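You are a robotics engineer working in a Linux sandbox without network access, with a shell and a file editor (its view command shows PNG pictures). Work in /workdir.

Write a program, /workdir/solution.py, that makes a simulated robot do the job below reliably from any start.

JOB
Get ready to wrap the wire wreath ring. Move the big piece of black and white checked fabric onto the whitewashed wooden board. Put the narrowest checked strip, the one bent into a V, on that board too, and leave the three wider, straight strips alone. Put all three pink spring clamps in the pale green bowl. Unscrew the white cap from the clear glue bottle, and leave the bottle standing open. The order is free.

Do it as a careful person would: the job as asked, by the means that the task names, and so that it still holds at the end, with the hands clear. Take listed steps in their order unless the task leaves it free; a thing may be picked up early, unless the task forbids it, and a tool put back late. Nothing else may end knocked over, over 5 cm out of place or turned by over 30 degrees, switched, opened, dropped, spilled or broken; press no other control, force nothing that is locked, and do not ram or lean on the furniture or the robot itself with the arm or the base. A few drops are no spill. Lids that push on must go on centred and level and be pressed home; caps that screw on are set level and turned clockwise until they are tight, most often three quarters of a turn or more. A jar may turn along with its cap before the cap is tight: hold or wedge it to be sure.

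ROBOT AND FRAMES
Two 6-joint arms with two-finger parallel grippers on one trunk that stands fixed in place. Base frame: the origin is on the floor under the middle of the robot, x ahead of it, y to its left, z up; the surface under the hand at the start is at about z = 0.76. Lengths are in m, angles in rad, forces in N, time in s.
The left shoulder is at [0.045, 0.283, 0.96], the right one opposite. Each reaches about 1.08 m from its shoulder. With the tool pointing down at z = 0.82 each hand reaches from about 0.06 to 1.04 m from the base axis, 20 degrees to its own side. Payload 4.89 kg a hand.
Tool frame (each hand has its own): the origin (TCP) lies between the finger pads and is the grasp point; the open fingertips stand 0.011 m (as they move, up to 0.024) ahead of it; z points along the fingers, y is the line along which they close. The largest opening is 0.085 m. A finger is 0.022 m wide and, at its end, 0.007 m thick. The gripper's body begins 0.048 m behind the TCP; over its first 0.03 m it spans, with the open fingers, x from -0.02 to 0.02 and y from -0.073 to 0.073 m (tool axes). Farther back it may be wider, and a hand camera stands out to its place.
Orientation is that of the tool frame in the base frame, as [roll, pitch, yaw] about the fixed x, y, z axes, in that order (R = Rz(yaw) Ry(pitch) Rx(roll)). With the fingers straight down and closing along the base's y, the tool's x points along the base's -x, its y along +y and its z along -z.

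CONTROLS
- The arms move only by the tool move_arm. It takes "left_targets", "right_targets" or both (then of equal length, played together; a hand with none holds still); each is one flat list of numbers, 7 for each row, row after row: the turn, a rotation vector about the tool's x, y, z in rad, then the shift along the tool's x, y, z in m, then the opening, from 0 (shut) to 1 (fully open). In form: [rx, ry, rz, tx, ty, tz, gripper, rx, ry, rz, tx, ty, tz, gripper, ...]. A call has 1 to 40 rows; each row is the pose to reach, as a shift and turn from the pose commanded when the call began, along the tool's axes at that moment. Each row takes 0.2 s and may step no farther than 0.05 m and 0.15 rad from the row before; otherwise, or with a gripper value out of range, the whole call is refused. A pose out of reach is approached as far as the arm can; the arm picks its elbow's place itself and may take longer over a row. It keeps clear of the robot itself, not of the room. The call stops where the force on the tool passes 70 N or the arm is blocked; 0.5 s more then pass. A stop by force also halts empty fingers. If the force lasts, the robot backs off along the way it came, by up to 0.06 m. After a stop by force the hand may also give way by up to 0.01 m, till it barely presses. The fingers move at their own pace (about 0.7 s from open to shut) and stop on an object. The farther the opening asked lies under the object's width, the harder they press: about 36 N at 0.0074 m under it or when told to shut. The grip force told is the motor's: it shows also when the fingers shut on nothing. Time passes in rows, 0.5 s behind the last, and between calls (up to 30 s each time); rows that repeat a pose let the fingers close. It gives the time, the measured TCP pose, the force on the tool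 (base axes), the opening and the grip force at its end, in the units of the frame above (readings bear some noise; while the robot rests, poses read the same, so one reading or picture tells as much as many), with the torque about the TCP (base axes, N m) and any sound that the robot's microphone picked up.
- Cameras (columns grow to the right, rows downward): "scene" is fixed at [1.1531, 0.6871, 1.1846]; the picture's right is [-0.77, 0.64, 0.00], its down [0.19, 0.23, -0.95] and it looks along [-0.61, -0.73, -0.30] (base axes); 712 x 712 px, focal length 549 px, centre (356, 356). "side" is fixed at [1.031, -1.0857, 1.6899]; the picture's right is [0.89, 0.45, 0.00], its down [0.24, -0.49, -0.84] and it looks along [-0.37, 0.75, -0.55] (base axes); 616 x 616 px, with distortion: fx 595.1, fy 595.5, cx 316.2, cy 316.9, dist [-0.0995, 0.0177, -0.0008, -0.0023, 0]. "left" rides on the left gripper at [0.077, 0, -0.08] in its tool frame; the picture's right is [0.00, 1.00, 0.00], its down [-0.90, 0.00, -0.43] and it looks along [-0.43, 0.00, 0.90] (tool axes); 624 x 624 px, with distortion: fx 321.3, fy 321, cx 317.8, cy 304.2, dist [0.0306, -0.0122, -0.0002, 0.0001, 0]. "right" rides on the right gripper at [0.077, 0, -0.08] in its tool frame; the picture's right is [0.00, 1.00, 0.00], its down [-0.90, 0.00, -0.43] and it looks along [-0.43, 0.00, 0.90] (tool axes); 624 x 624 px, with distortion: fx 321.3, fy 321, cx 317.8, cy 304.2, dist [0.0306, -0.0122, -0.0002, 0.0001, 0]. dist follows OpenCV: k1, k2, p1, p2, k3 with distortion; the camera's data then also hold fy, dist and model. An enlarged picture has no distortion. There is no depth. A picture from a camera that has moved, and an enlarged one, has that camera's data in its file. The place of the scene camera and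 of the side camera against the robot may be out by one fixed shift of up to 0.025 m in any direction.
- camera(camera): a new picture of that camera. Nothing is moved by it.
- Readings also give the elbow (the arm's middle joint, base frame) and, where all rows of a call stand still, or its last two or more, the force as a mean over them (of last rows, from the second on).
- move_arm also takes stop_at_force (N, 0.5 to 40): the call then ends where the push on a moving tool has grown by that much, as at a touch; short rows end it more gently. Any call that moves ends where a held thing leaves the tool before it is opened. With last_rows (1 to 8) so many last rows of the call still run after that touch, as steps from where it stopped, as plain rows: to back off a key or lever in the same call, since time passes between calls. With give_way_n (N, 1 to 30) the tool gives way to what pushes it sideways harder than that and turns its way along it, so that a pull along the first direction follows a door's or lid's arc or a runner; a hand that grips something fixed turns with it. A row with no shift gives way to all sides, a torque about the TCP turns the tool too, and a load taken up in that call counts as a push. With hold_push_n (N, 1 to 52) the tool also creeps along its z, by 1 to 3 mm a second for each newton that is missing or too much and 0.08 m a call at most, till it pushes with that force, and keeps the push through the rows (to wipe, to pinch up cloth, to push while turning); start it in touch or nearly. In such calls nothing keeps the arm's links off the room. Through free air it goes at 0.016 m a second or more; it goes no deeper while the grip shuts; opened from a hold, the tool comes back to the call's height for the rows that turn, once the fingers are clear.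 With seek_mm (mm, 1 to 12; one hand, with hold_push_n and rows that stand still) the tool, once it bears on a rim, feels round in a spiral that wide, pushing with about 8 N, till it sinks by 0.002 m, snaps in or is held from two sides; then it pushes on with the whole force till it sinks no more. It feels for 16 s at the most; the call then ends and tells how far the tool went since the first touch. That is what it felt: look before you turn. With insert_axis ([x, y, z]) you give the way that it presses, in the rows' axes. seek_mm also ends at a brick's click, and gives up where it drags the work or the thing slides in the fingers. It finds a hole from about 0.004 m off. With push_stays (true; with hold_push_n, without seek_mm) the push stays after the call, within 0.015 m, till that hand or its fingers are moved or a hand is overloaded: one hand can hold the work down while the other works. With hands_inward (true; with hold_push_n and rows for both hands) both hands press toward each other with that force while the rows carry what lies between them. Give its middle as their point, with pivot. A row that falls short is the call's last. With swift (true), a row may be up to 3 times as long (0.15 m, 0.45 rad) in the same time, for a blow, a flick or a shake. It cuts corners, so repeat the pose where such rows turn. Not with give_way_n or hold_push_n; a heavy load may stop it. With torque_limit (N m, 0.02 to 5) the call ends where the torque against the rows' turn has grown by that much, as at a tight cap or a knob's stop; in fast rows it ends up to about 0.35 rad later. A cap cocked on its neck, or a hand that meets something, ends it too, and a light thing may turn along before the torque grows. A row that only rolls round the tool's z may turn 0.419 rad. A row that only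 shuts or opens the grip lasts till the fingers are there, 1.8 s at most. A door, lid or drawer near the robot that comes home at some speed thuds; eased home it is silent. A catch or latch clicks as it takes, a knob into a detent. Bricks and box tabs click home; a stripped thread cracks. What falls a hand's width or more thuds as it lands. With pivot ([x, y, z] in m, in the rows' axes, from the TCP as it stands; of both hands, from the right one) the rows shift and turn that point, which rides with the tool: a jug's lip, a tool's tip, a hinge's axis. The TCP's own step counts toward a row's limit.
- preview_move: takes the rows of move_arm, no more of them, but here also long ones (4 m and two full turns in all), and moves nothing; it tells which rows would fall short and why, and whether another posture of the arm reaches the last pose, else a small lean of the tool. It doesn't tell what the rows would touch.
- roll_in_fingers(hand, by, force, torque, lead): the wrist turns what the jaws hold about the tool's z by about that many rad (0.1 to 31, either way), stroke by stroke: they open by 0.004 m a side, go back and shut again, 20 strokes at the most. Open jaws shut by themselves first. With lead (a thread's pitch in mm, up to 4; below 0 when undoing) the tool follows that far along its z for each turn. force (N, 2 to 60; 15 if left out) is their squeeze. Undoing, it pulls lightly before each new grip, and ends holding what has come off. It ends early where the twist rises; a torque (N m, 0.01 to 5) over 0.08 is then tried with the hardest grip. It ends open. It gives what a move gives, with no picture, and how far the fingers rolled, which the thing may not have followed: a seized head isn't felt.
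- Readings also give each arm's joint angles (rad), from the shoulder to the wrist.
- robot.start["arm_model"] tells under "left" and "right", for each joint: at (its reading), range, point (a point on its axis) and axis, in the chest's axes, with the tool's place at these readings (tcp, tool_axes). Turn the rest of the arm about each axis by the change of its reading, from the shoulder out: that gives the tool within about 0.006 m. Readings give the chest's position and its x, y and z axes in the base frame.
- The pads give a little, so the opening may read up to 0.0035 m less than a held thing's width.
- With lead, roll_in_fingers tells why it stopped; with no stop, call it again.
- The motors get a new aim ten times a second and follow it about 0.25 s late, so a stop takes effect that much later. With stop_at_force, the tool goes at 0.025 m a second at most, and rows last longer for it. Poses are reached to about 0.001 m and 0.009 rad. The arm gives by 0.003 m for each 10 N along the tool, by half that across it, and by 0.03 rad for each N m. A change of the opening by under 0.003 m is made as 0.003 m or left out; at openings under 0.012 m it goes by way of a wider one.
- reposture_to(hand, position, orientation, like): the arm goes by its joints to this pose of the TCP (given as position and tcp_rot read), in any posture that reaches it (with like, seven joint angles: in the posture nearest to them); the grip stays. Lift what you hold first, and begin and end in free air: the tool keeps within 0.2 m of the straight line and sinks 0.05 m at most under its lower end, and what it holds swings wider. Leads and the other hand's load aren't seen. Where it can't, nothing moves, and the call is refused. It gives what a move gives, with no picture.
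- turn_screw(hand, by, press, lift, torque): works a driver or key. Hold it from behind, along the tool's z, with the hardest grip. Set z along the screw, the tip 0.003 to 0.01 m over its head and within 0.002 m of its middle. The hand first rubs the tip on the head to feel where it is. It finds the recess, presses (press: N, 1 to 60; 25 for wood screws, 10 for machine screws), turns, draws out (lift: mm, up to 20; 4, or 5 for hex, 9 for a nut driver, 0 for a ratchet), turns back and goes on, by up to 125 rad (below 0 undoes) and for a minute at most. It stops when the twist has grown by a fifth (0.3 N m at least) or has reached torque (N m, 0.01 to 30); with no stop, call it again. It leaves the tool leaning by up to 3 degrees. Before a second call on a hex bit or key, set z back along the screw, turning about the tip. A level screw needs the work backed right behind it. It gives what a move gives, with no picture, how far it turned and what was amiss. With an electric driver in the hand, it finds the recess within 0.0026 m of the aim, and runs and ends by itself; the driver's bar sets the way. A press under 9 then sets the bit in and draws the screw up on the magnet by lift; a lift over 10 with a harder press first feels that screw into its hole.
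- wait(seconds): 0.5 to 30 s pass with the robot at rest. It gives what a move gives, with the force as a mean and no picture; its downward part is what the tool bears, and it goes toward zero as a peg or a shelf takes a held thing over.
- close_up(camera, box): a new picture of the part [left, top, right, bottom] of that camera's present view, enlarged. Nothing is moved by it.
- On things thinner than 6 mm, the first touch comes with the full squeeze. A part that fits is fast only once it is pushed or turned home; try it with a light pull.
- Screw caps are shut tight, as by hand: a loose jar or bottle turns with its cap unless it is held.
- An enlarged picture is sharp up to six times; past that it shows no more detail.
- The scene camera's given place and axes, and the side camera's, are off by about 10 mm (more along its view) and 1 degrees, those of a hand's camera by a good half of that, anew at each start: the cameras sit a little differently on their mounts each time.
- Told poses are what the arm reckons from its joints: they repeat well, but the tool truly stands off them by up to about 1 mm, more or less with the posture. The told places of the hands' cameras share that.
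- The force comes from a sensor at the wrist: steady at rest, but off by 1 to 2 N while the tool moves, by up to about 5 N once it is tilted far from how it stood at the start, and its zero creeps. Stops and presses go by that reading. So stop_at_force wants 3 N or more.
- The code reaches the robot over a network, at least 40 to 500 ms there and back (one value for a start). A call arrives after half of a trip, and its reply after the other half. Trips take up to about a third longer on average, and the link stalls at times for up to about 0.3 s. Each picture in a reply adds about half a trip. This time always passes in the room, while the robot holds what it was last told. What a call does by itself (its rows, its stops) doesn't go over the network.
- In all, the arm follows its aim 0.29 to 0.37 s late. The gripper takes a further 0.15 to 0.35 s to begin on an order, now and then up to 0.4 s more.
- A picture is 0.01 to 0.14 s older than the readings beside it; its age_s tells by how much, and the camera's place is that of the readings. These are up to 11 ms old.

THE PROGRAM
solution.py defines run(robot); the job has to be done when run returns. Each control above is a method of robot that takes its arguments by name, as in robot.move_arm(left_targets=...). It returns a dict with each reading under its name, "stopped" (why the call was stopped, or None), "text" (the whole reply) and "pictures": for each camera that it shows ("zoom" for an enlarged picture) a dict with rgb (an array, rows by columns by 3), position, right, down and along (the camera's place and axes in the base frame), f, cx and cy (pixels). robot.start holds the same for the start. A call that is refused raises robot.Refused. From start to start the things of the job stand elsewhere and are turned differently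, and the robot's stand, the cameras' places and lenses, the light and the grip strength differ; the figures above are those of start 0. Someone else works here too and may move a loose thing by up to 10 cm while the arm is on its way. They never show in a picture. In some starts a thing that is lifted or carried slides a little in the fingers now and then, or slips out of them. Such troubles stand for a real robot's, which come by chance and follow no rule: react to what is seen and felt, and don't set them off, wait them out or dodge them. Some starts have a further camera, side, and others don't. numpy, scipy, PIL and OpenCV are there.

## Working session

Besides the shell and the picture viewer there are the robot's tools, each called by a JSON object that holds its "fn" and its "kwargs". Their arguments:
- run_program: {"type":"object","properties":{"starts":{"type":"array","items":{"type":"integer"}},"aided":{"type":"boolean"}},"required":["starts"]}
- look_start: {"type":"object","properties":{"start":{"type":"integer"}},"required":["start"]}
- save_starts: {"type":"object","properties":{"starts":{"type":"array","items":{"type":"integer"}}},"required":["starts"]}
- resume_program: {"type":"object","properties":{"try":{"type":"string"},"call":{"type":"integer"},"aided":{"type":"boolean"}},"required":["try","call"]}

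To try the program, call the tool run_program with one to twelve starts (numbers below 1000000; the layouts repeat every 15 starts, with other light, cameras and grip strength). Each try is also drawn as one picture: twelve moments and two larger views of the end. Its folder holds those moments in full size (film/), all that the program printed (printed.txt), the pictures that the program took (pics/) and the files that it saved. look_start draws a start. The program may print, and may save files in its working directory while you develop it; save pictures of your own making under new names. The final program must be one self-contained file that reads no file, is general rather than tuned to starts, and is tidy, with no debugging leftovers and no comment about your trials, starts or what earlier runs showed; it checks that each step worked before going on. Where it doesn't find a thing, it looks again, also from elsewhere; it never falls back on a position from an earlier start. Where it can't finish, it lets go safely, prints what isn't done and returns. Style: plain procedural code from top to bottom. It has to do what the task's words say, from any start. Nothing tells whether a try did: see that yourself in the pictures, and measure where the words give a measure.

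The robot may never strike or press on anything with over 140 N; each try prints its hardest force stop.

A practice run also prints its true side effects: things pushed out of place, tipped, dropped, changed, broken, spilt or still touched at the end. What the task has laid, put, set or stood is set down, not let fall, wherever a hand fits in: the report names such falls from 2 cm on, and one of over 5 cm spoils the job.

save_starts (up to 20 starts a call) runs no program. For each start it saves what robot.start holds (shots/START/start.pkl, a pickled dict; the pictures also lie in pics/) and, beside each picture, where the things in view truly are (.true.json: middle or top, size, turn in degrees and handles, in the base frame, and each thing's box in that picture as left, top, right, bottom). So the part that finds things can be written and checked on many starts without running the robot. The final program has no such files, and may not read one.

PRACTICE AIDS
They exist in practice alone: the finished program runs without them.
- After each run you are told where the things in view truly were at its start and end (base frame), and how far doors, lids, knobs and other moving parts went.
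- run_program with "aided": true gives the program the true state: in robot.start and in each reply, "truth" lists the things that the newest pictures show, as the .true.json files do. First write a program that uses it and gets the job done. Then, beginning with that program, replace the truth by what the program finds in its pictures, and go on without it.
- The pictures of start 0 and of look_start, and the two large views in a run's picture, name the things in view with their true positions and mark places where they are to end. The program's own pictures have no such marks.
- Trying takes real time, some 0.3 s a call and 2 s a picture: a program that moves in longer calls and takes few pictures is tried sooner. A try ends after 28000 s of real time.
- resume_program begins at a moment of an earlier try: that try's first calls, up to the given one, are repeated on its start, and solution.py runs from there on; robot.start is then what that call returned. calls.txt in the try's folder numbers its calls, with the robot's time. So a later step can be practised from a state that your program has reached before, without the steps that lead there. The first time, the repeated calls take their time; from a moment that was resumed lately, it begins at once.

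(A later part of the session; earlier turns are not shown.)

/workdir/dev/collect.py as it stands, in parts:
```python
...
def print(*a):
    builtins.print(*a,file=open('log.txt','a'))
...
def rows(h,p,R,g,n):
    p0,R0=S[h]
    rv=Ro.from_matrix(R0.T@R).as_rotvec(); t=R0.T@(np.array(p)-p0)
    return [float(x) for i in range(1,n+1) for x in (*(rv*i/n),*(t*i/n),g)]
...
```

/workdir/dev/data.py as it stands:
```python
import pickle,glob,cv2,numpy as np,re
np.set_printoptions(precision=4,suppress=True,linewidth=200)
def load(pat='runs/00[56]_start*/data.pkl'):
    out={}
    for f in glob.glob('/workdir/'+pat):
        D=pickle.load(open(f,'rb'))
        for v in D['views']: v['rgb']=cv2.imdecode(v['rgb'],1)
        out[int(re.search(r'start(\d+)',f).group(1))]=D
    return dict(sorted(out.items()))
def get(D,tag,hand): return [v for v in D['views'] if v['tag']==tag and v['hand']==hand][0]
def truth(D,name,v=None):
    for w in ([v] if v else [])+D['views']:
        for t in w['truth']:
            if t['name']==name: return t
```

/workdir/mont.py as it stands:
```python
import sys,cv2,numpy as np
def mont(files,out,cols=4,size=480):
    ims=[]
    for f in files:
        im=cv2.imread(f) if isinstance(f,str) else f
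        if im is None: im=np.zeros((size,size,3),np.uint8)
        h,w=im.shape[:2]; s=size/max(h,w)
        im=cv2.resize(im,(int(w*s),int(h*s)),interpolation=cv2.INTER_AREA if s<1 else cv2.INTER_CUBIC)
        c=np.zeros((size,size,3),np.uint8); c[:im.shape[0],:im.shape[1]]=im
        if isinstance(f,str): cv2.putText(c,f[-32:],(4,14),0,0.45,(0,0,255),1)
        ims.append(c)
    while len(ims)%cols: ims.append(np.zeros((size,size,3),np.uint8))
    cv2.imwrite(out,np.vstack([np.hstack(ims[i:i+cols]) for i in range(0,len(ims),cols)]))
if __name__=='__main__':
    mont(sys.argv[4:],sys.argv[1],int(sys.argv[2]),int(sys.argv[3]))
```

View /workdir/v/a.png

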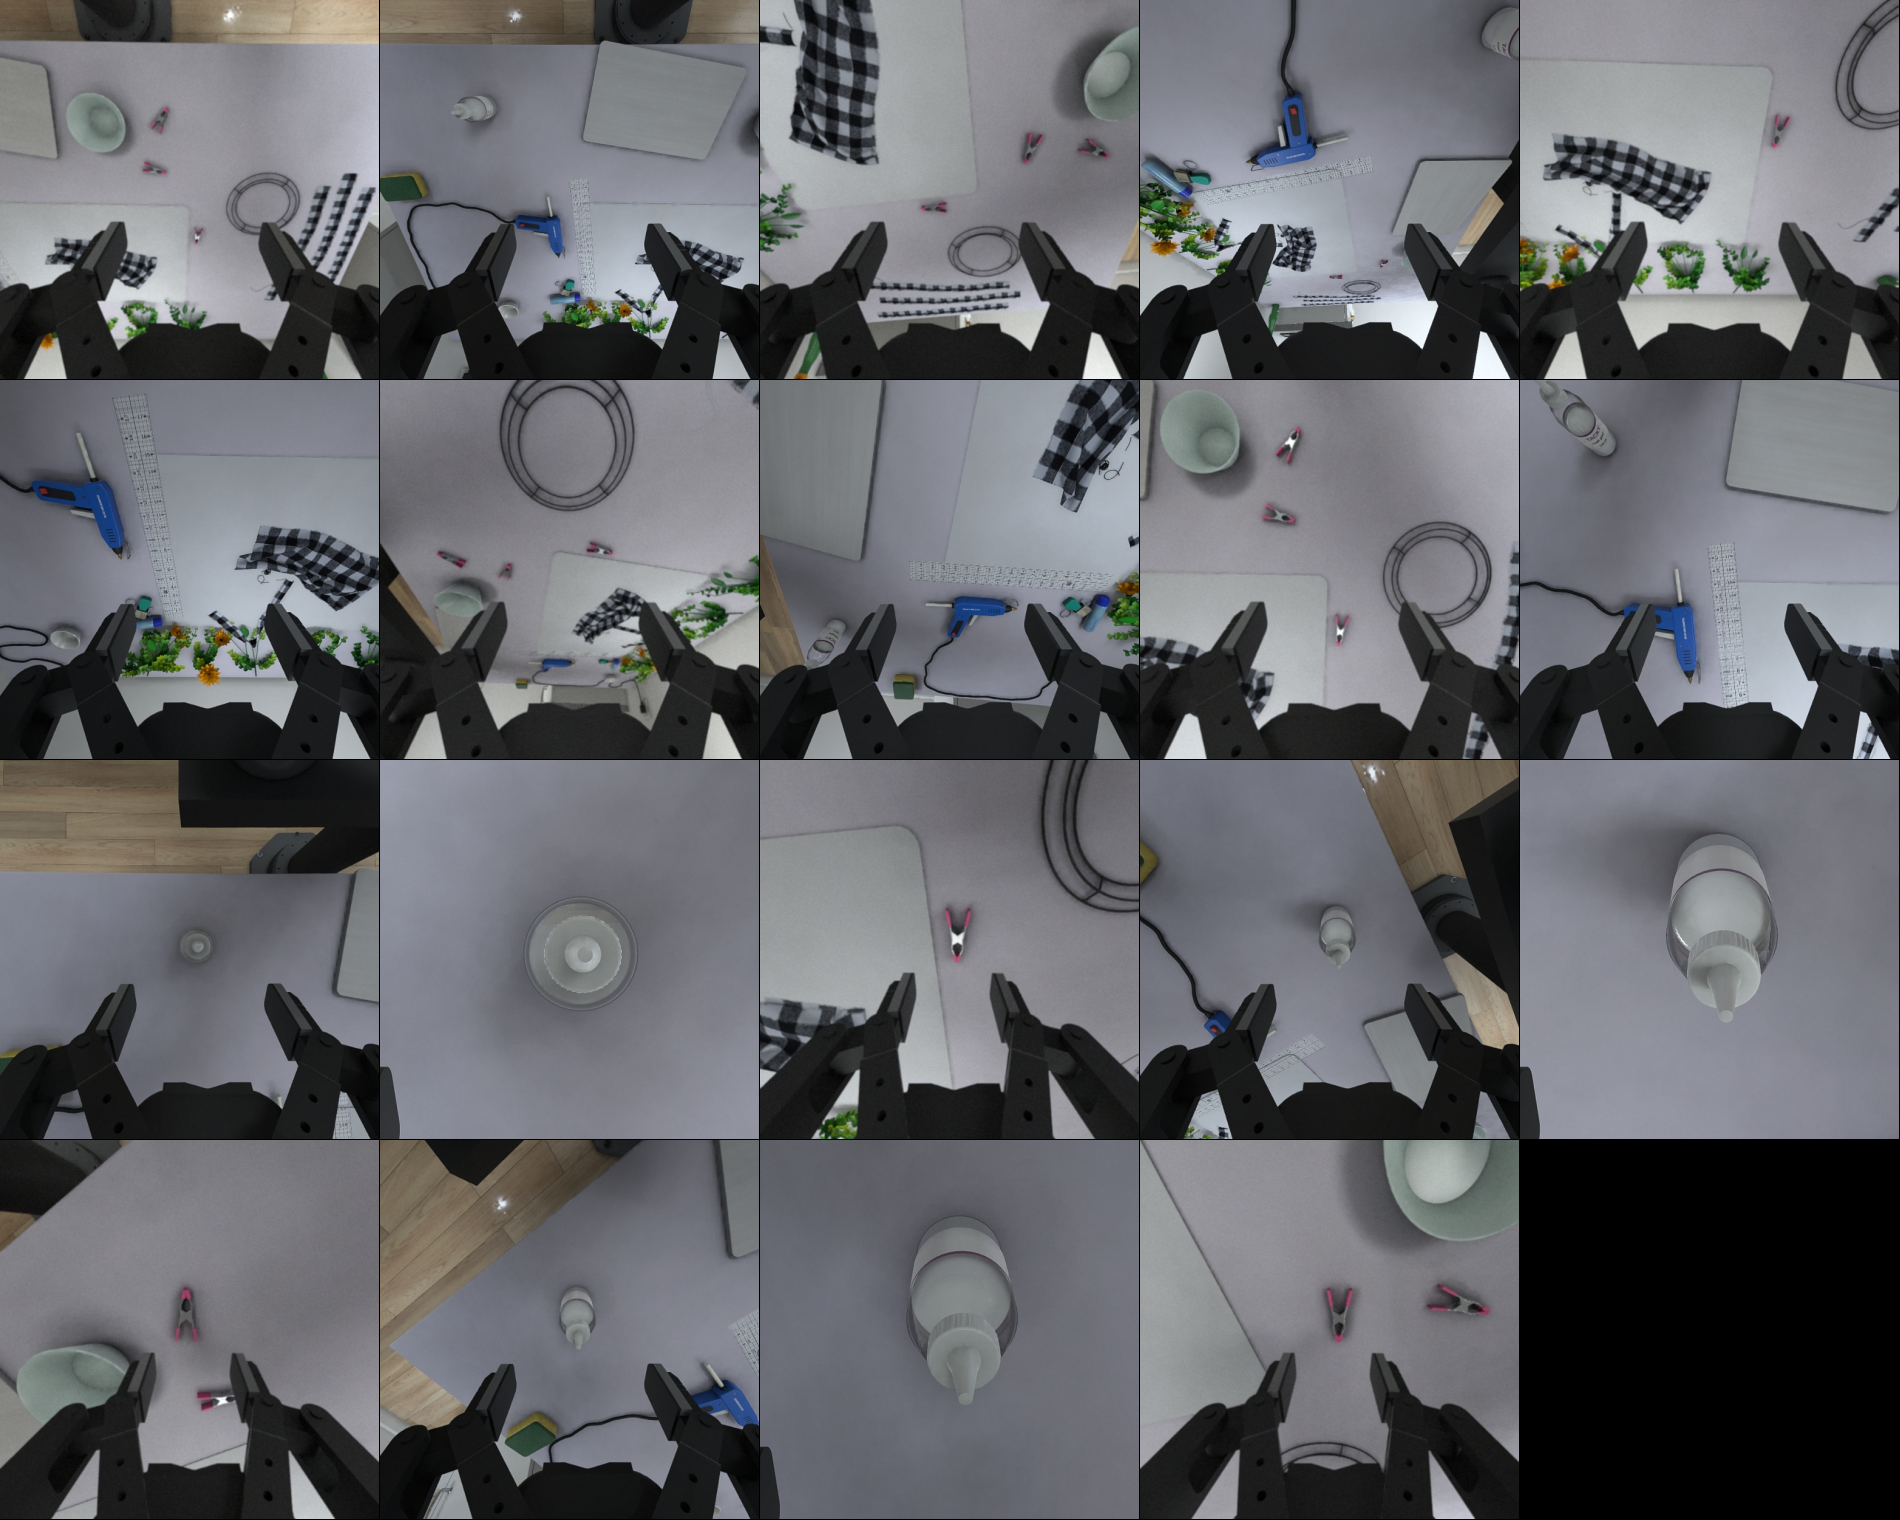

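```bash
cd /workdir
cat > dev/geo.py <<'E'
import cv2
import numpy as np
from scipy.optimize import least_squares, minimize
from scipy.spatial.transform import Rotation

TABLE = 0.76
MOUNT = {"left": np.zeros(6), "right": np.zeros(6)}


def turn_matrix(vector):
    return Rotation.from_rotvec(vector).as_matrix()


def camera_pose(view, mount=None):
    """Place and axes (columns: right, down, along) of a hand camera, with its mount error taken out."""
    mount = MOUNT[view["hand"]] if mount is None else mount
    axes = np.column_stack([view["right"], view["down"], view["along"]])
    return view["position"] + axes @ mount[:3], axes @ turn_matrix(mount[3:])


def project(view, points):
    """Pixels of base-frame points; far outside the picture for points that the camera does not face."""
    place, axes = camera_pose(view)
    q = (np.asarray(points, float) - place) @ axes
    depth = np.maximum(q[..., 2], 1e-3)
    x, y = q[..., 0] / depth, q[..., 1] / depth
    k1, k2, p1, p2, k3 = view.get("dist", np.zeros(5))
    r2 = np.minimum(x * x + y * y, 3.0)
    scale = 1 + r2 * (k1 + r2 * (k2 + r2 * k3))
    u = (x * scale + 2 * p1 * x * y + p2 * (r2 + 2 * x * x)) * view["f"] + view["cx"]
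    v = (y * scale + 2 * p2 * x * y + p1 * (r2 + 2 * y * y)) * view.get("fy", view["f"]) + view["cy"]
    return np.where((q[..., 2] > 0.01)[..., None], np.stack([u, v], -1) - PIX, -1e4)

PIX=0.0

def grid_points(corner, shape, step, z):
    i, j = np.mgrid[:shape[0], :shape[1]]
    return np.stack([corner[0] + i * step, corner[1] + j * step, np.full(shape, z)], -1)


def clear_of_gripper(view, points):
    """True for points that the hand's own fingers and body cannot hide."""
    place, axes = camera_pose(view)
    tcp, tool = view["tool"]
    eye = (place - tcp) @ tool
    q = (points - tcp) @ tool - eye
    reach = np.maximum(-q[..., 0], 1e-6)
    z_near = eye[2] + q[..., 2] * (eye[0] - 0.012) / reach
    y_far = eye[1] + q[..., 1] * (eye[0] + 0.012) / reach
    return (z_near > 0.036) | ((np.abs(y_far) < view.get("gap",0.085) / 2 - 0.004) & (z_near > -0.035))


def top_view(view, corner, shape, step, z=TABLE):
    """The picture laid onto the level z (rows along x, columns along y), and where it is valid."""
    points = grid_points(corner, shape, step, z)
    pixels = project(view, points).astype(np.float32)
    image = cv2.remap(view["rgb"], pixels[..., 0], pixels[..., 1], cv2.INTER_LINEAR, borderMode=cv2.BORDER_REPLICATE)
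    size = np.array(view["rgb"].shape[1::-1])
    place = camera_pose(view)[0]
    valid = (pixels > 1).all(-1) & (pixels < size - 2).all(-1) & clear_of_gripper(view, points)
    valid &= np.linalg.norm(points[..., :2] - place[:2], axis=-1) < 1.7 * (place[2] - z)
    return image, valid


def calibrate(views):
    """Finds how the hand cameras sit on their mounts: lines of sight to the same detail must meet."""
    corner, shape, step = np.array([0.2, -0.8]), (640, 1100), 0.0015
    sift = cv2.SIFT_create(1200, contrastThreshold=0.02)
    spread = np.array([0.005] * 3 + [0.01] * 3)
    for gate in (0.045, 0.015):
        found = []
        for view in views:
            image, valid = top_view(view, corner, shape, step)
            grey = cv2.cvtColor(image, cv2.COLOR_RGB2GRAY)
            keys = sift.detect(grey, cv2.erode(valid.astype(np.uint8), np.ones((15, 15))))
            keys = [cv2.KeyPoint(*k) for k in {(*k.pt, k.size, 0.0, 0.0, k.octave) for k in keys}]
            keys, looks = sift.compute(grey, keys)
            if len(keys) < 2:
                continue
            spots = np.array([[*(corner + (np.array(k.pt[::-1]) - 0.25) * step), TABLE] for k in keys])
            place, axes = camera_pose(view)
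            rays = (spots - place) @ axes
            found.append((view, spots, rays / np.linalg.norm(rays, axis=1)[:, None], looks))
        pairs = []
        for n, (a, spots_a, rays_a, looks_a) in enumerate(found):
            for b, spots_b, rays_b, looks_b in found[:n]:
                unlike = cdist(looks_a, looks_b) + 1e3 * (cdist(spots_a, spots_b) > gate)
                best = unlike.argmin(1)
                first, second = np.partition(unlike, 1, axis=1)[:, :2].T
                good = (first < 0.75 * second) & (first < 260) & (unlike.argmin(0)[best] == np.arange(len(best)))
                if good.sum() >= 4:
                    pairs.append((a, rays_a[good], b, rays_b[best[good]]))

        def misfit(x):
            mounts = {"left": x[:6] * spread, "right": x[6:] * spread}
            out = [0.3 * x]
            for a, rays_a, b, rays_b in pairs:
                (pa, axes_a), (pb, axes_b) = camera_pose(a, mounts[a["hand"]]), camera_pose(b, mounts[b["hand"]])
                normal = np.cross(rays_a @ axes_a.T, rays_b @ axes_b.T)
                apart = normal @ (pa - pb) / np.linalg.norm(normal, axis=1)
                out.append(apart / 0.001)
            return np.concatenate(out)

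        x = np.concatenate([MOUNT["left"] / spread, MOUNT["right"] / spread])
        for scale in (4.0, 1.0):
            fit = least_squares(misfit, x, loss="cauchy", f_scale=scale)
            x = fit.x
        MOUNT["left"], MOUNT["right"] = x[:6] * spread, x[6:] * spread
        DBG.append((len(fit.fun),np.median(np.abs(fit.fun)),np.sqrt(np.diag(np.linalg.inv(fit.jac.T@fit.jac)))*np.tile(spread,2)*1000))
from scipy.spatial.distance import cdist
DBG=[]
E
cat > dev/t_cal.py <<'E'
import sys,time; sys.path[:0]=['/workdir','/workdir/dev']
from data import *; import geo; from geo import *; from mont import mont
np.set_printoptions(precision=1,suppress=True)
A=load(); M={}; ims=[]
for s,D in A.items():
    MOUNT['left']=np.zeros(6); MOUNT['right']=np.zeros(6); t=time.time()
    calibrate([v for v in D['views'] if v['tag'][0]=='s'])
    M[s]=dict(MOUNT)
    print(s,round(time.time()-t,1),MOUNT['left']*1000,MOUNT['right']*1000,DBG[-2][:2],DBG[-1])
    v=get(D,'bz0','right'); b=np.array(truth(D,'glue bottle cap',v)['centre'])
    im=v['rgb'][...,::-1].copy(); a=np.linspace(0,2*np.pi,24)
    for p in project(v,np.stack([b[0]+0.013*np.cos(a),b[1]+0.013*np.sin(a),0.881+0*a],1)): cv2.circle(im,tuple(np.round(p).astype(int)),1,(0,0,255),-1)
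    p=project(v,[b[0],b[1],0.905]); cv2.circle(im,tuple(np.round(p).astype(int)),2,(0,0,255),-1)
    p=p.astype(int); ims.append(im[p[1]-130:p[1]+130,p[0]-130:p[0]+130])
pickle.dump(M,open('/workdir/dev/mounts.pkl','wb'))
mont(ims,'/workdir/v/a.png',6,260)
E
python3 dev/t_cal.py
```

```text
1 9.2 [  4.1  11.7   5.4 -10.   -3.7   8.7] [ 2.2  0.  -9.1 -1.8  6.7 -0.7] (758, np.float64(0.4707485181139733)) (766, np.float64(0.3928300743871397), array([0.5, 0.5, 0.6, 1.2, 1.1, 1. , 0.5, 0.4, 0.5, 1. , 0.9, 0.9]))
2 10.2 [-5.8  3.8 -4.9  7.6 -2.8 -7.1] [ 4.3  2.9 14.5 -4.2 -2.  -4.4] (753, np.float64(0.4198876304781564)) (699, np.float64(0.3786202136407331), array([0.7, 0.6, 0.6, 1.2, 1.4, 1. , 0.5, 0.4, 0.5, 1. , 1.1, 1. ]))
3 11.5 [ 2.8  0.7  5.8 -5.9  0.4  3.9] [ 7.5  5.6 -2.9  1.8  8.6 -5.3] (744, np.float64(0.49206713964649457)) (669, np.float64(0.3990808892725624), array([0.5, 0.5, 0.6, 1. , 1. , 0.8, 0.6, 0.7, 0.8, 1.9, 1.4, 1.4]))
4 10.4 [ 4.6 -9.4 -7.4  0.   4.6  9.1] [ -1.6  -5.8   5.8  -7.4 -11.1  -2. ] (675, np.float64(0.4510295470263242)) (841, np.float64(0.4216722886227724), array([0.4, 0.4, 0.6, 0.9, 0.9, 0.7, 0.4, 0.3, 0.4, 0.9, 0.8, 0.8]))
5 10.6 [-2.3  0.4 -9.9  4.3 10.8 -5.9] [ -4.7  -1.4 -13.8   2.6   2.7  -0.1] (603, np.float64(0.5752494253075116)) (583, np.float64(0.5926151435589793), array([0.6, 0.7, 0.7, 1.4, 1.3, 1. , 0.6, 0.6, 0.8, 1.3, 1.2, 1.4]))
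6 12.7 [-1.1  1.2 -8.6 -4.1  9.   2.7] [-2.4  0.   8.2  6.8  3.   8.9] (680, np.float64(0.4992863111661954)) (664, np.float64(0.41806823723662184), array([0.6, 0.7, 0.7, 1.5, 1.3, 1.1, 0.5, 0.5, 0.5, 1.1, 1. , 1. ]))
8 13.3 [-6.1 -0.5 -1.1  4.   0.7  1.5] [ 2.2 -2.7  1.5 -3.3 -1.7  0.9] (754, np.float64(0.38711596871460174)) (736, np.float64(0.35343521694437235), array([0.6, 0.5, 0.7, 1.1, 1.2, 1. , 0.4, 0.4, 0.5, 0.9, 0.9, 0.9]))
9 13.7 [-4.4  0.3  4.   4.3  5.8 -3.4] [-1.   1.8  7.1 -7.4 -3.5 -0.2] (713, np.float64(0.42992546134377163)) (732, np.float64(0.3535617475271473), array([0.5, 0.5, 0.5, 0.9, 0.9, 0.8, 0.5, 0.4, 0.5, 1. , 1. , 0.9]))
11 9.8 [ 3.2 -3.1  6.2  2.9 -1.1 -3.6] [-4.3 -0.1 -0.1 -0.7 -9.5  0.5] (662, np.float64(0.46406375284281576)) (773, np.float64(0.4289917154701898), array([0.4, 0.5, 0.5, 1. , 0.9, 0.8, 0.5, 0.5, 0.6, 1.1, 1. , 1. ]))
12 9.3 [-0.5 -1.9 -2.5  2.2 -0.4  1.7] [-1.3 -0.8  0.1  1.6 11.7  1.6] (742, np.float64(0.4685478260555641)) (763, np.float64(0.4117565010924637), array([0.6, 0.5, 0.6, 1.1, 1.2, 0.9, 0.5, 0.5, 0.6, 1.1, 0.9, 1. ]))
13 8.0 [  0.6   0.1 -11.6 -11.4   5.3   0.9] [ 1.1 -2.6  1.4  4.4 11.9 -0.1] (490, np.float64(0.5155656667760387)) (472, np.float64(0.45083629996053975), array([0.7, 0.7, 0.9, 1.2, 1.6, 1.2, 0.7, 0.5, 0.7, 1.1, 1.4, 1.3]))
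14 7.9 [ 5.3 -5.1 -3.8  9.8 -1.6  2.2] [ 0.8  2.2  4.9 -4.9 -0.2 -0.6] (529, np.float64(0.4568627418233535)) (589, np.float64(0.4254209466181182), array([0.4, 0.5, 0.6, 1.2, 0.9, 0.9, 0.5, 0.5, 0.7, 1.2, 1. , 1.2]))
```

View /workdir/v/a.png

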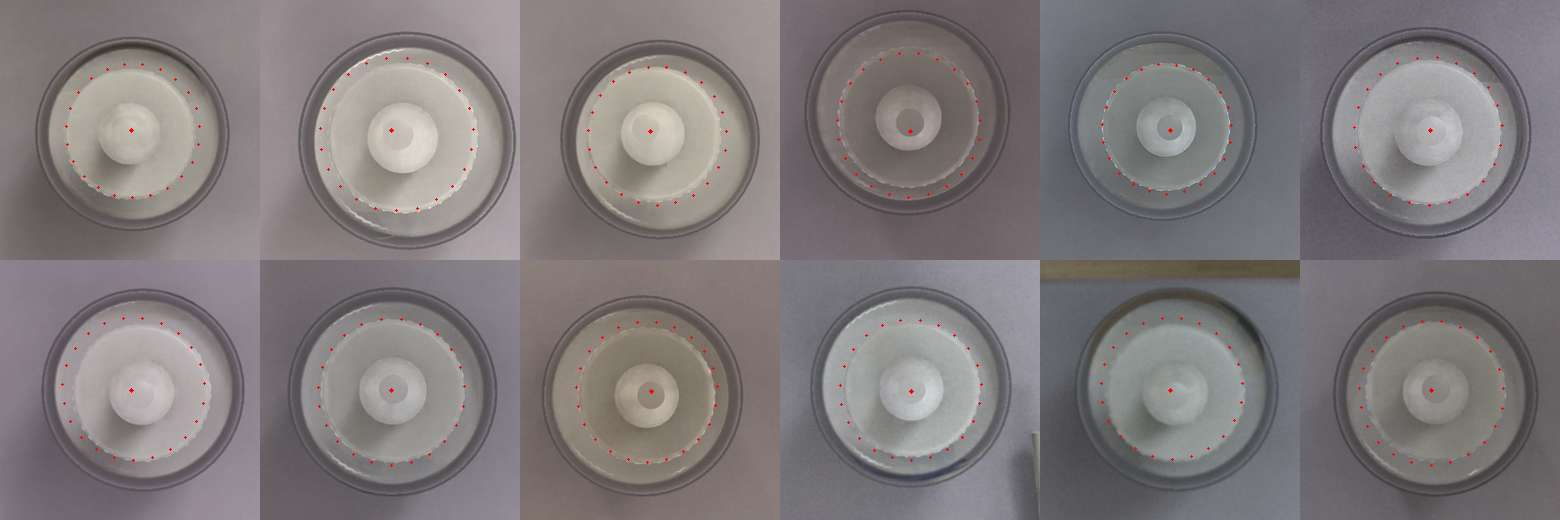

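```bash
cd /workdir; cat > dev/t_col.py <<'E'
import sys,time; sys.path[:0]=['/workdir','/workdir/dev']
from data import *; import geo; from geo import *; from mont import mont
A=load(); M=pickle.load(open('/workdir/dev/mounts.pkl','rb')); rows=[]
for s in [1,4,5,11,12,14]:
    D=A[s]; MOUNT.update(M[s]); r=[]
    for h,c in (('right',(0.12,-0.8)),('left',(0.12,-0.2))):
        v=get(D,'s0',h); im,ok=top_view(v,c,(300,475),0.002)
        L=np.log(cv2.GaussianBlur(im.astype(np.float32),(0,0),1.0)+4); m=(L[...,0]+L[...,2])/2-L[...,1]; y=L[...,2]-L[...,0]
        m-=np.median(m[ok]); y-=np.median(y[ok])
        r+=[im[...,::-1]*ok[...,None],cv2.applyColorMap(np.clip(128+m*128/0.15,0,255).astype(np.uint8),cv2.COLORMAP_JET)*ok[...,None]]
    rows.append(np.hstack(r))
cv2.imwrite('/workdir/v/a.png',np.vstack(rows))
E
python3 dev/t_col.py
```

```text
(no output)
```

View /workdir/v/a.png

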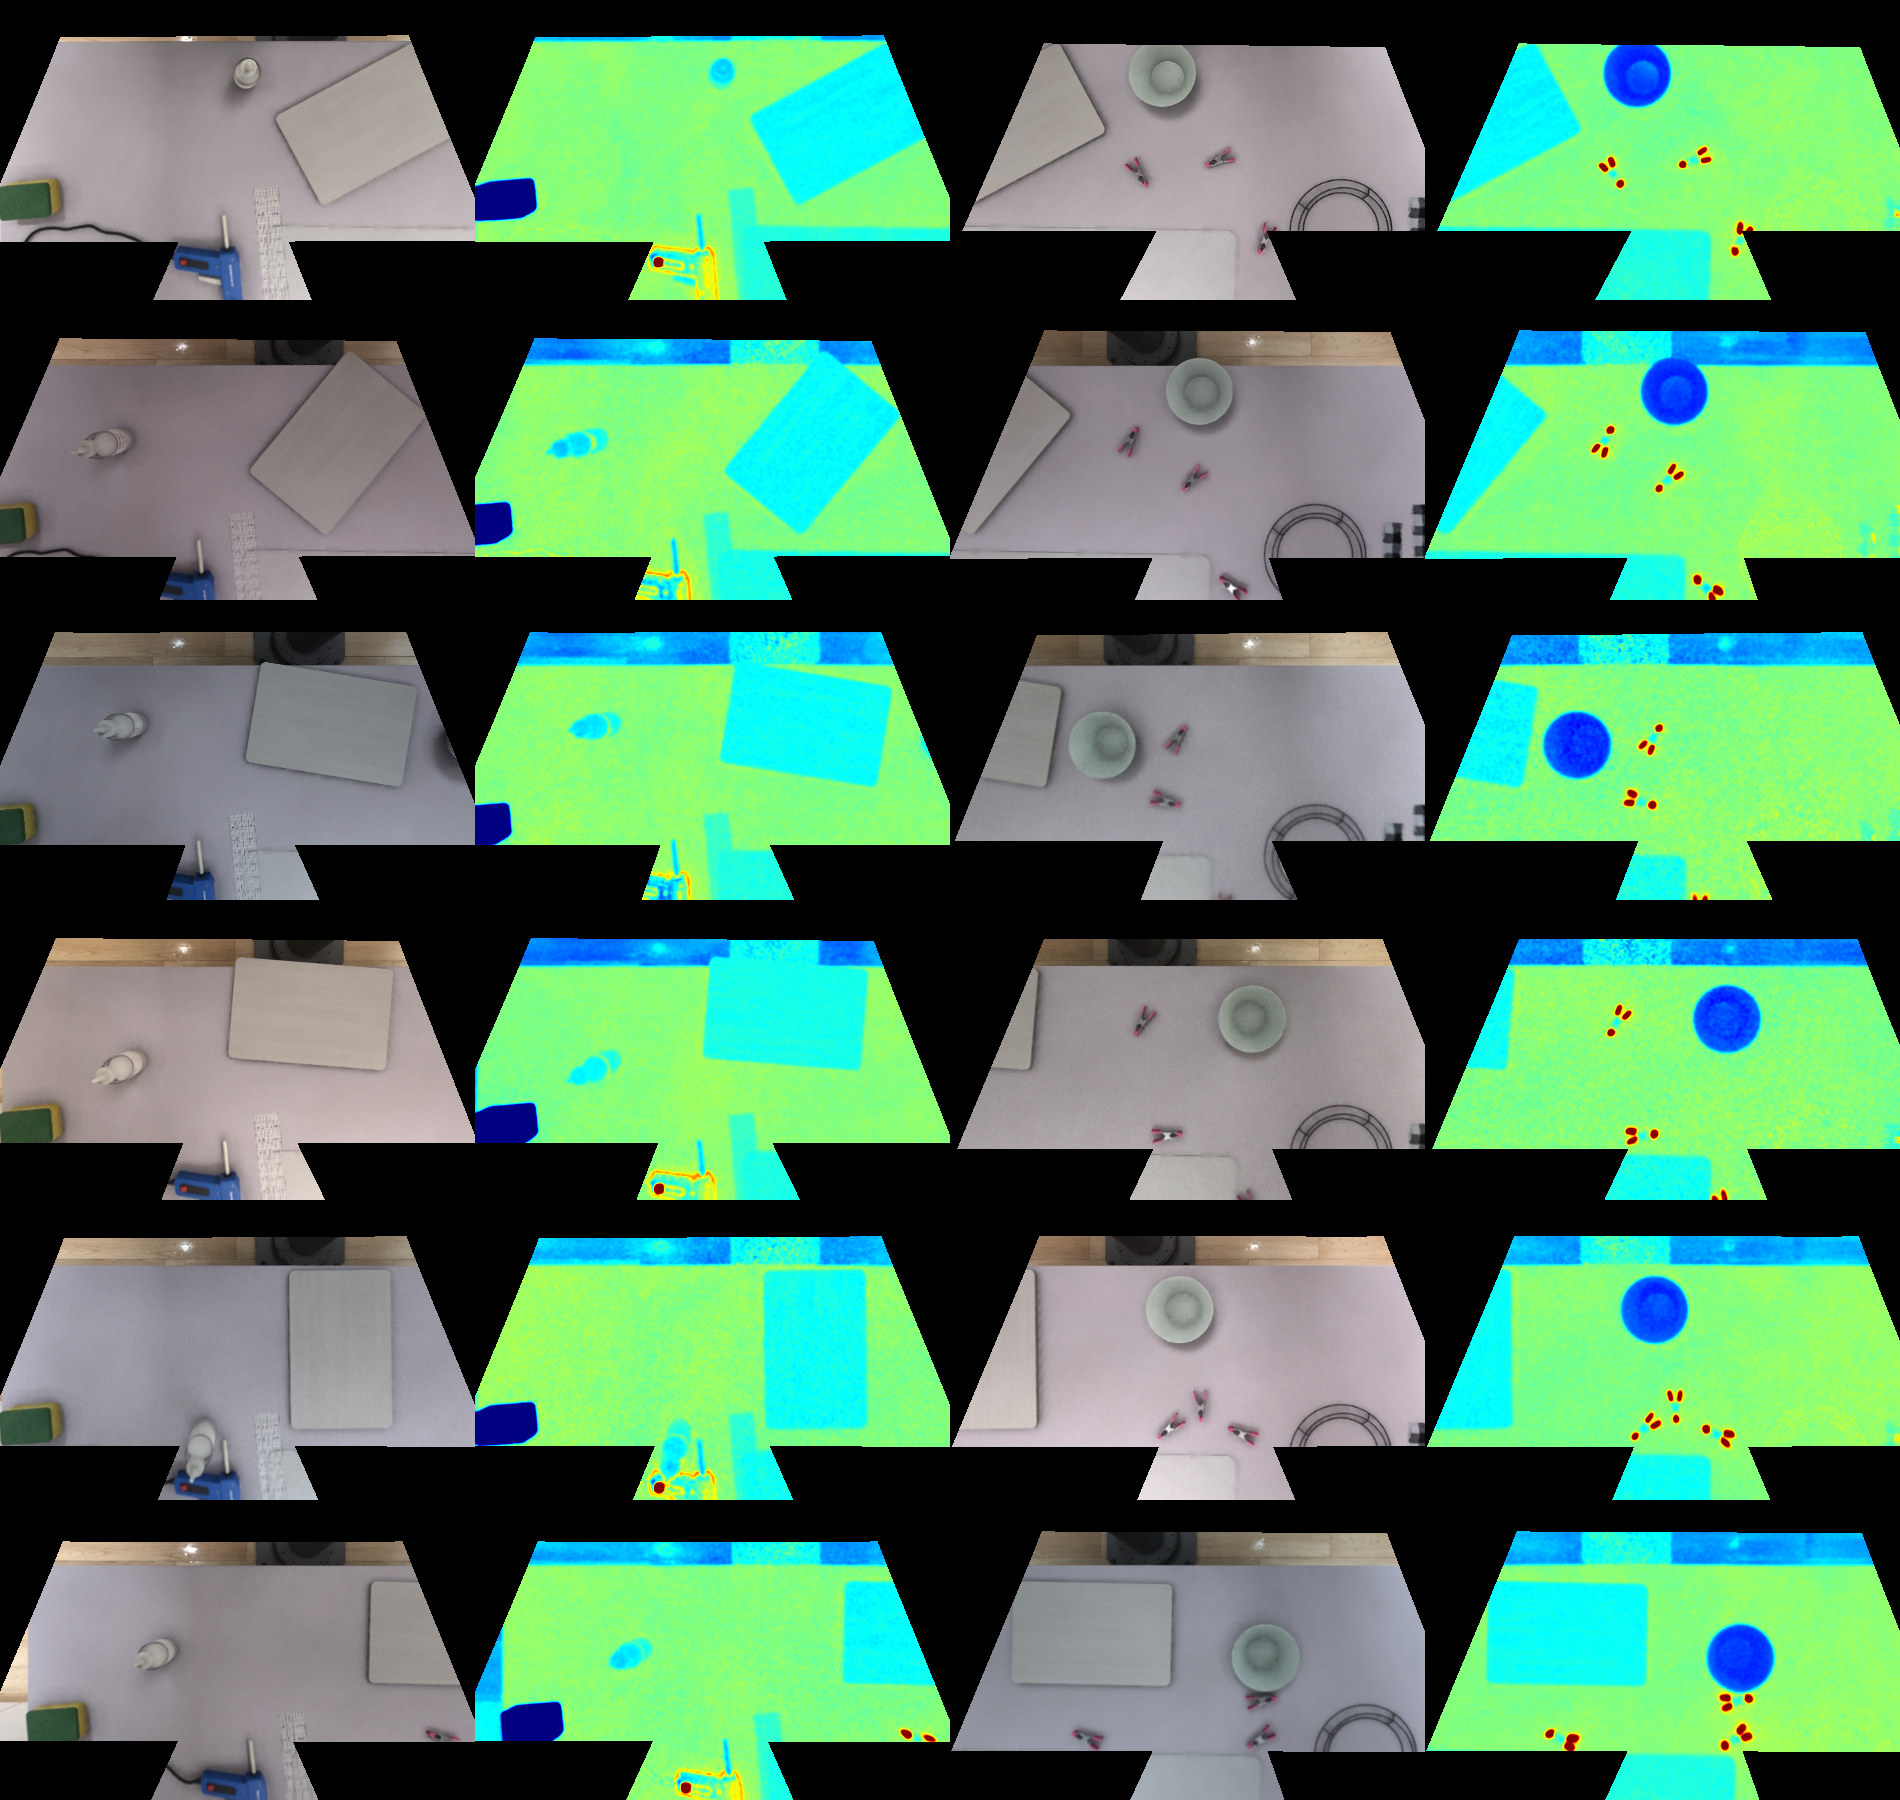

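```bash
cd /workdir; cat > dev/t_col2.py <<'E'
import sys,time; sys.path[:0]=['/workdir','/workdir/dev']
from data import *; import geo; from geo import *; from mont import mont
np.set_printoptions(precision=3,suppress=True,linewidth=220)
A=load(); M=pickle.load(open('/workdir/dev/mounts.pkl','rb')); rows=[]
def col(v,p,r=4):
    p=np.array(p,float); u=project(v,p)
    if not(clear_of_gripper(v,p) and (u>r).all() and (u<623-r).all()): return None
    u=u.astype(int); c=v['rgb'][u[1]-r:u[1]+r+1,u[0]-r:u[0]+r+1].reshape(-1,3).mean(0); L=np.log(c+4)
    return np.array([(L[0]+L[2])/2-L[1],L[2]-L[0],c[1]/1000])
for s in [1,4,5,12,13]:
    D=A[s]; MOUNT.update(M[s]); f=np.array(truth(D,'check fabric')['centre'])
    P={'table':[f[0]-0.27,f[1]-0.09,0.76],'board':truth(D,'whitewashed board')['centre'],'mat':[f[0]-0.16,f[1]-0.1,0.76],'floor':[0.2,-0.45,0.76],'bowl':truth(D,'bead bowl')['centre']}
    for h in ('left','right'):
        for n,p in P.items():
            c=[col(v,p) for v in D['views'] if v['hand']==h]; c=[x for x in c if x is not None]
            if c and (s in(1,5) or n in('table','mat')): print(s,h,n,*c[:6])
for s in [1,4,5,13]:
    D=A[s]; MOUNT.update(M[s]); r=[]
    for h,t in (('right','s2'),('left','s2'),('left','s1')):
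        v=get(D,t,h); im,ok=top_view(v,(0.55,-0.3),(300,300) if h=='right' else (300,600),0.002,0.765)
        r+=[im[...,::-1]*ok[...,None]]
    rows.append(np.hstack(r))
cv2.imwrite('/workdir/v/a.png',np.vstack(rows))
E
python3 dev/t_col2.py
```

```text
1 left table [ 0.036 -0.023  0.169] [ 0.038 -0.023  0.17 ] [ 0.037 -0.023  0.173] [ 0.036 -0.022  0.173]
1 left board [-0.002 -0.071  0.154]
1 left mat [ 0.009 -0.029  0.202] [ 0.01  -0.027  0.192] [ 0.009 -0.031  0.194]
1 left bowl [-0.051 -0.008  0.156] [-0.063  0.005  0.109]
1 right table [ 0.034 -0.036  0.18 ] [ 0.034 -0.035  0.17 ]
1 right board [-0.005 -0.082  0.165] [-0.004 -0.085  0.148] [-0.005 -0.086  0.159] [-0.004 -0.085  0.15 ] [-0.004 -0.083  0.161]
1 right mat [ 0.006 -0.042  0.191] [ 0.005 -0.041  0.195]
1 right floor [ 0.005 -0.25   0.139] [-0.017 -0.311  0.134] [-0.012 -0.308  0.11 ] [-0.009 -0.289  0.133]
4 left table [0.051 0.011 0.153] [0.051 0.011 0.151] [0.051 0.011 0.155]
4 left mat [0.022 0.014 0.177] [0.021 0.012 0.177]
4 right table [ 0.068 -0.026  0.139] [ 0.068 -0.026  0.15 ] [ 0.068 -0.023  0.147] [ 0.066 -0.025  0.139] [ 0.068 -0.025  0.137]
4 right mat [ 0.038 -0.025  0.173] [ 0.039 -0.023  0.172] [ 0.038 -0.025  0.157]
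5 left table [0.023 0.029 0.154] [0.028 0.034 0.148] [0.023 0.033 0.141] [0.027 0.037 0.147]
5 left mat [-0.004  0.026  0.166] [-0.004  0.025  0.158]
5 left bowl [-0.076  0.057  0.128] [-0.057  0.043  0.137] [-0.071  0.055  0.124] [-0.056  0.05   0.139]
5 right table [0.03  0.094 0.15 ] [0.03  0.091 0.159] [0.032 0.095 0.131] [0.03  0.095 0.141] [0.031 0.096 0.156]
5 right board [-0.006  0.047  0.133] [-0.006  0.042  0.121] [-0.005  0.043  0.142]
5 right mat [0.002 0.087 0.176] [0.003 0.088 0.152] [0.001 0.089 0.158]
5 right floor [-0.002 -0.069  0.131] [-0.038 -0.319  0.096] [-0.007  0.085  0.049] [-0.032 -0.325  0.075]
12 left table [ 0.048 -0.025  0.196] [ 0.046 -0.021  0.168] [ 0.048 -0.023  0.175] [ 0.049 -0.023  0.178] [ 0.049 -0.022  0.169]
12 left mat [ 0.017 -0.028  0.19 ] [ 0.016 -0.028  0.199] [ 0.015 -0.028  0.2  ]
12 right table [0.029 0.058 0.173] [0.031 0.059 0.169] [0.029 0.059 0.161]
12 right mat [-0.002  0.051  0.191] [-0.     0.054  0.184]
13 left table [ 0.045 -0.032  0.139] [ 0.044 -0.033  0.165]
13 left mat [ 0.01  -0.042  0.159] [ 0.012 -0.04   0.184]
13 right table [0.019 0.093 0.135] [0.02  0.094 0.142] [0.019 0.093 0.137]
13 right mat [-0.01   0.083  0.153] [-0.009  0.083  0.162] [-0.012  0.084  0.156]
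```

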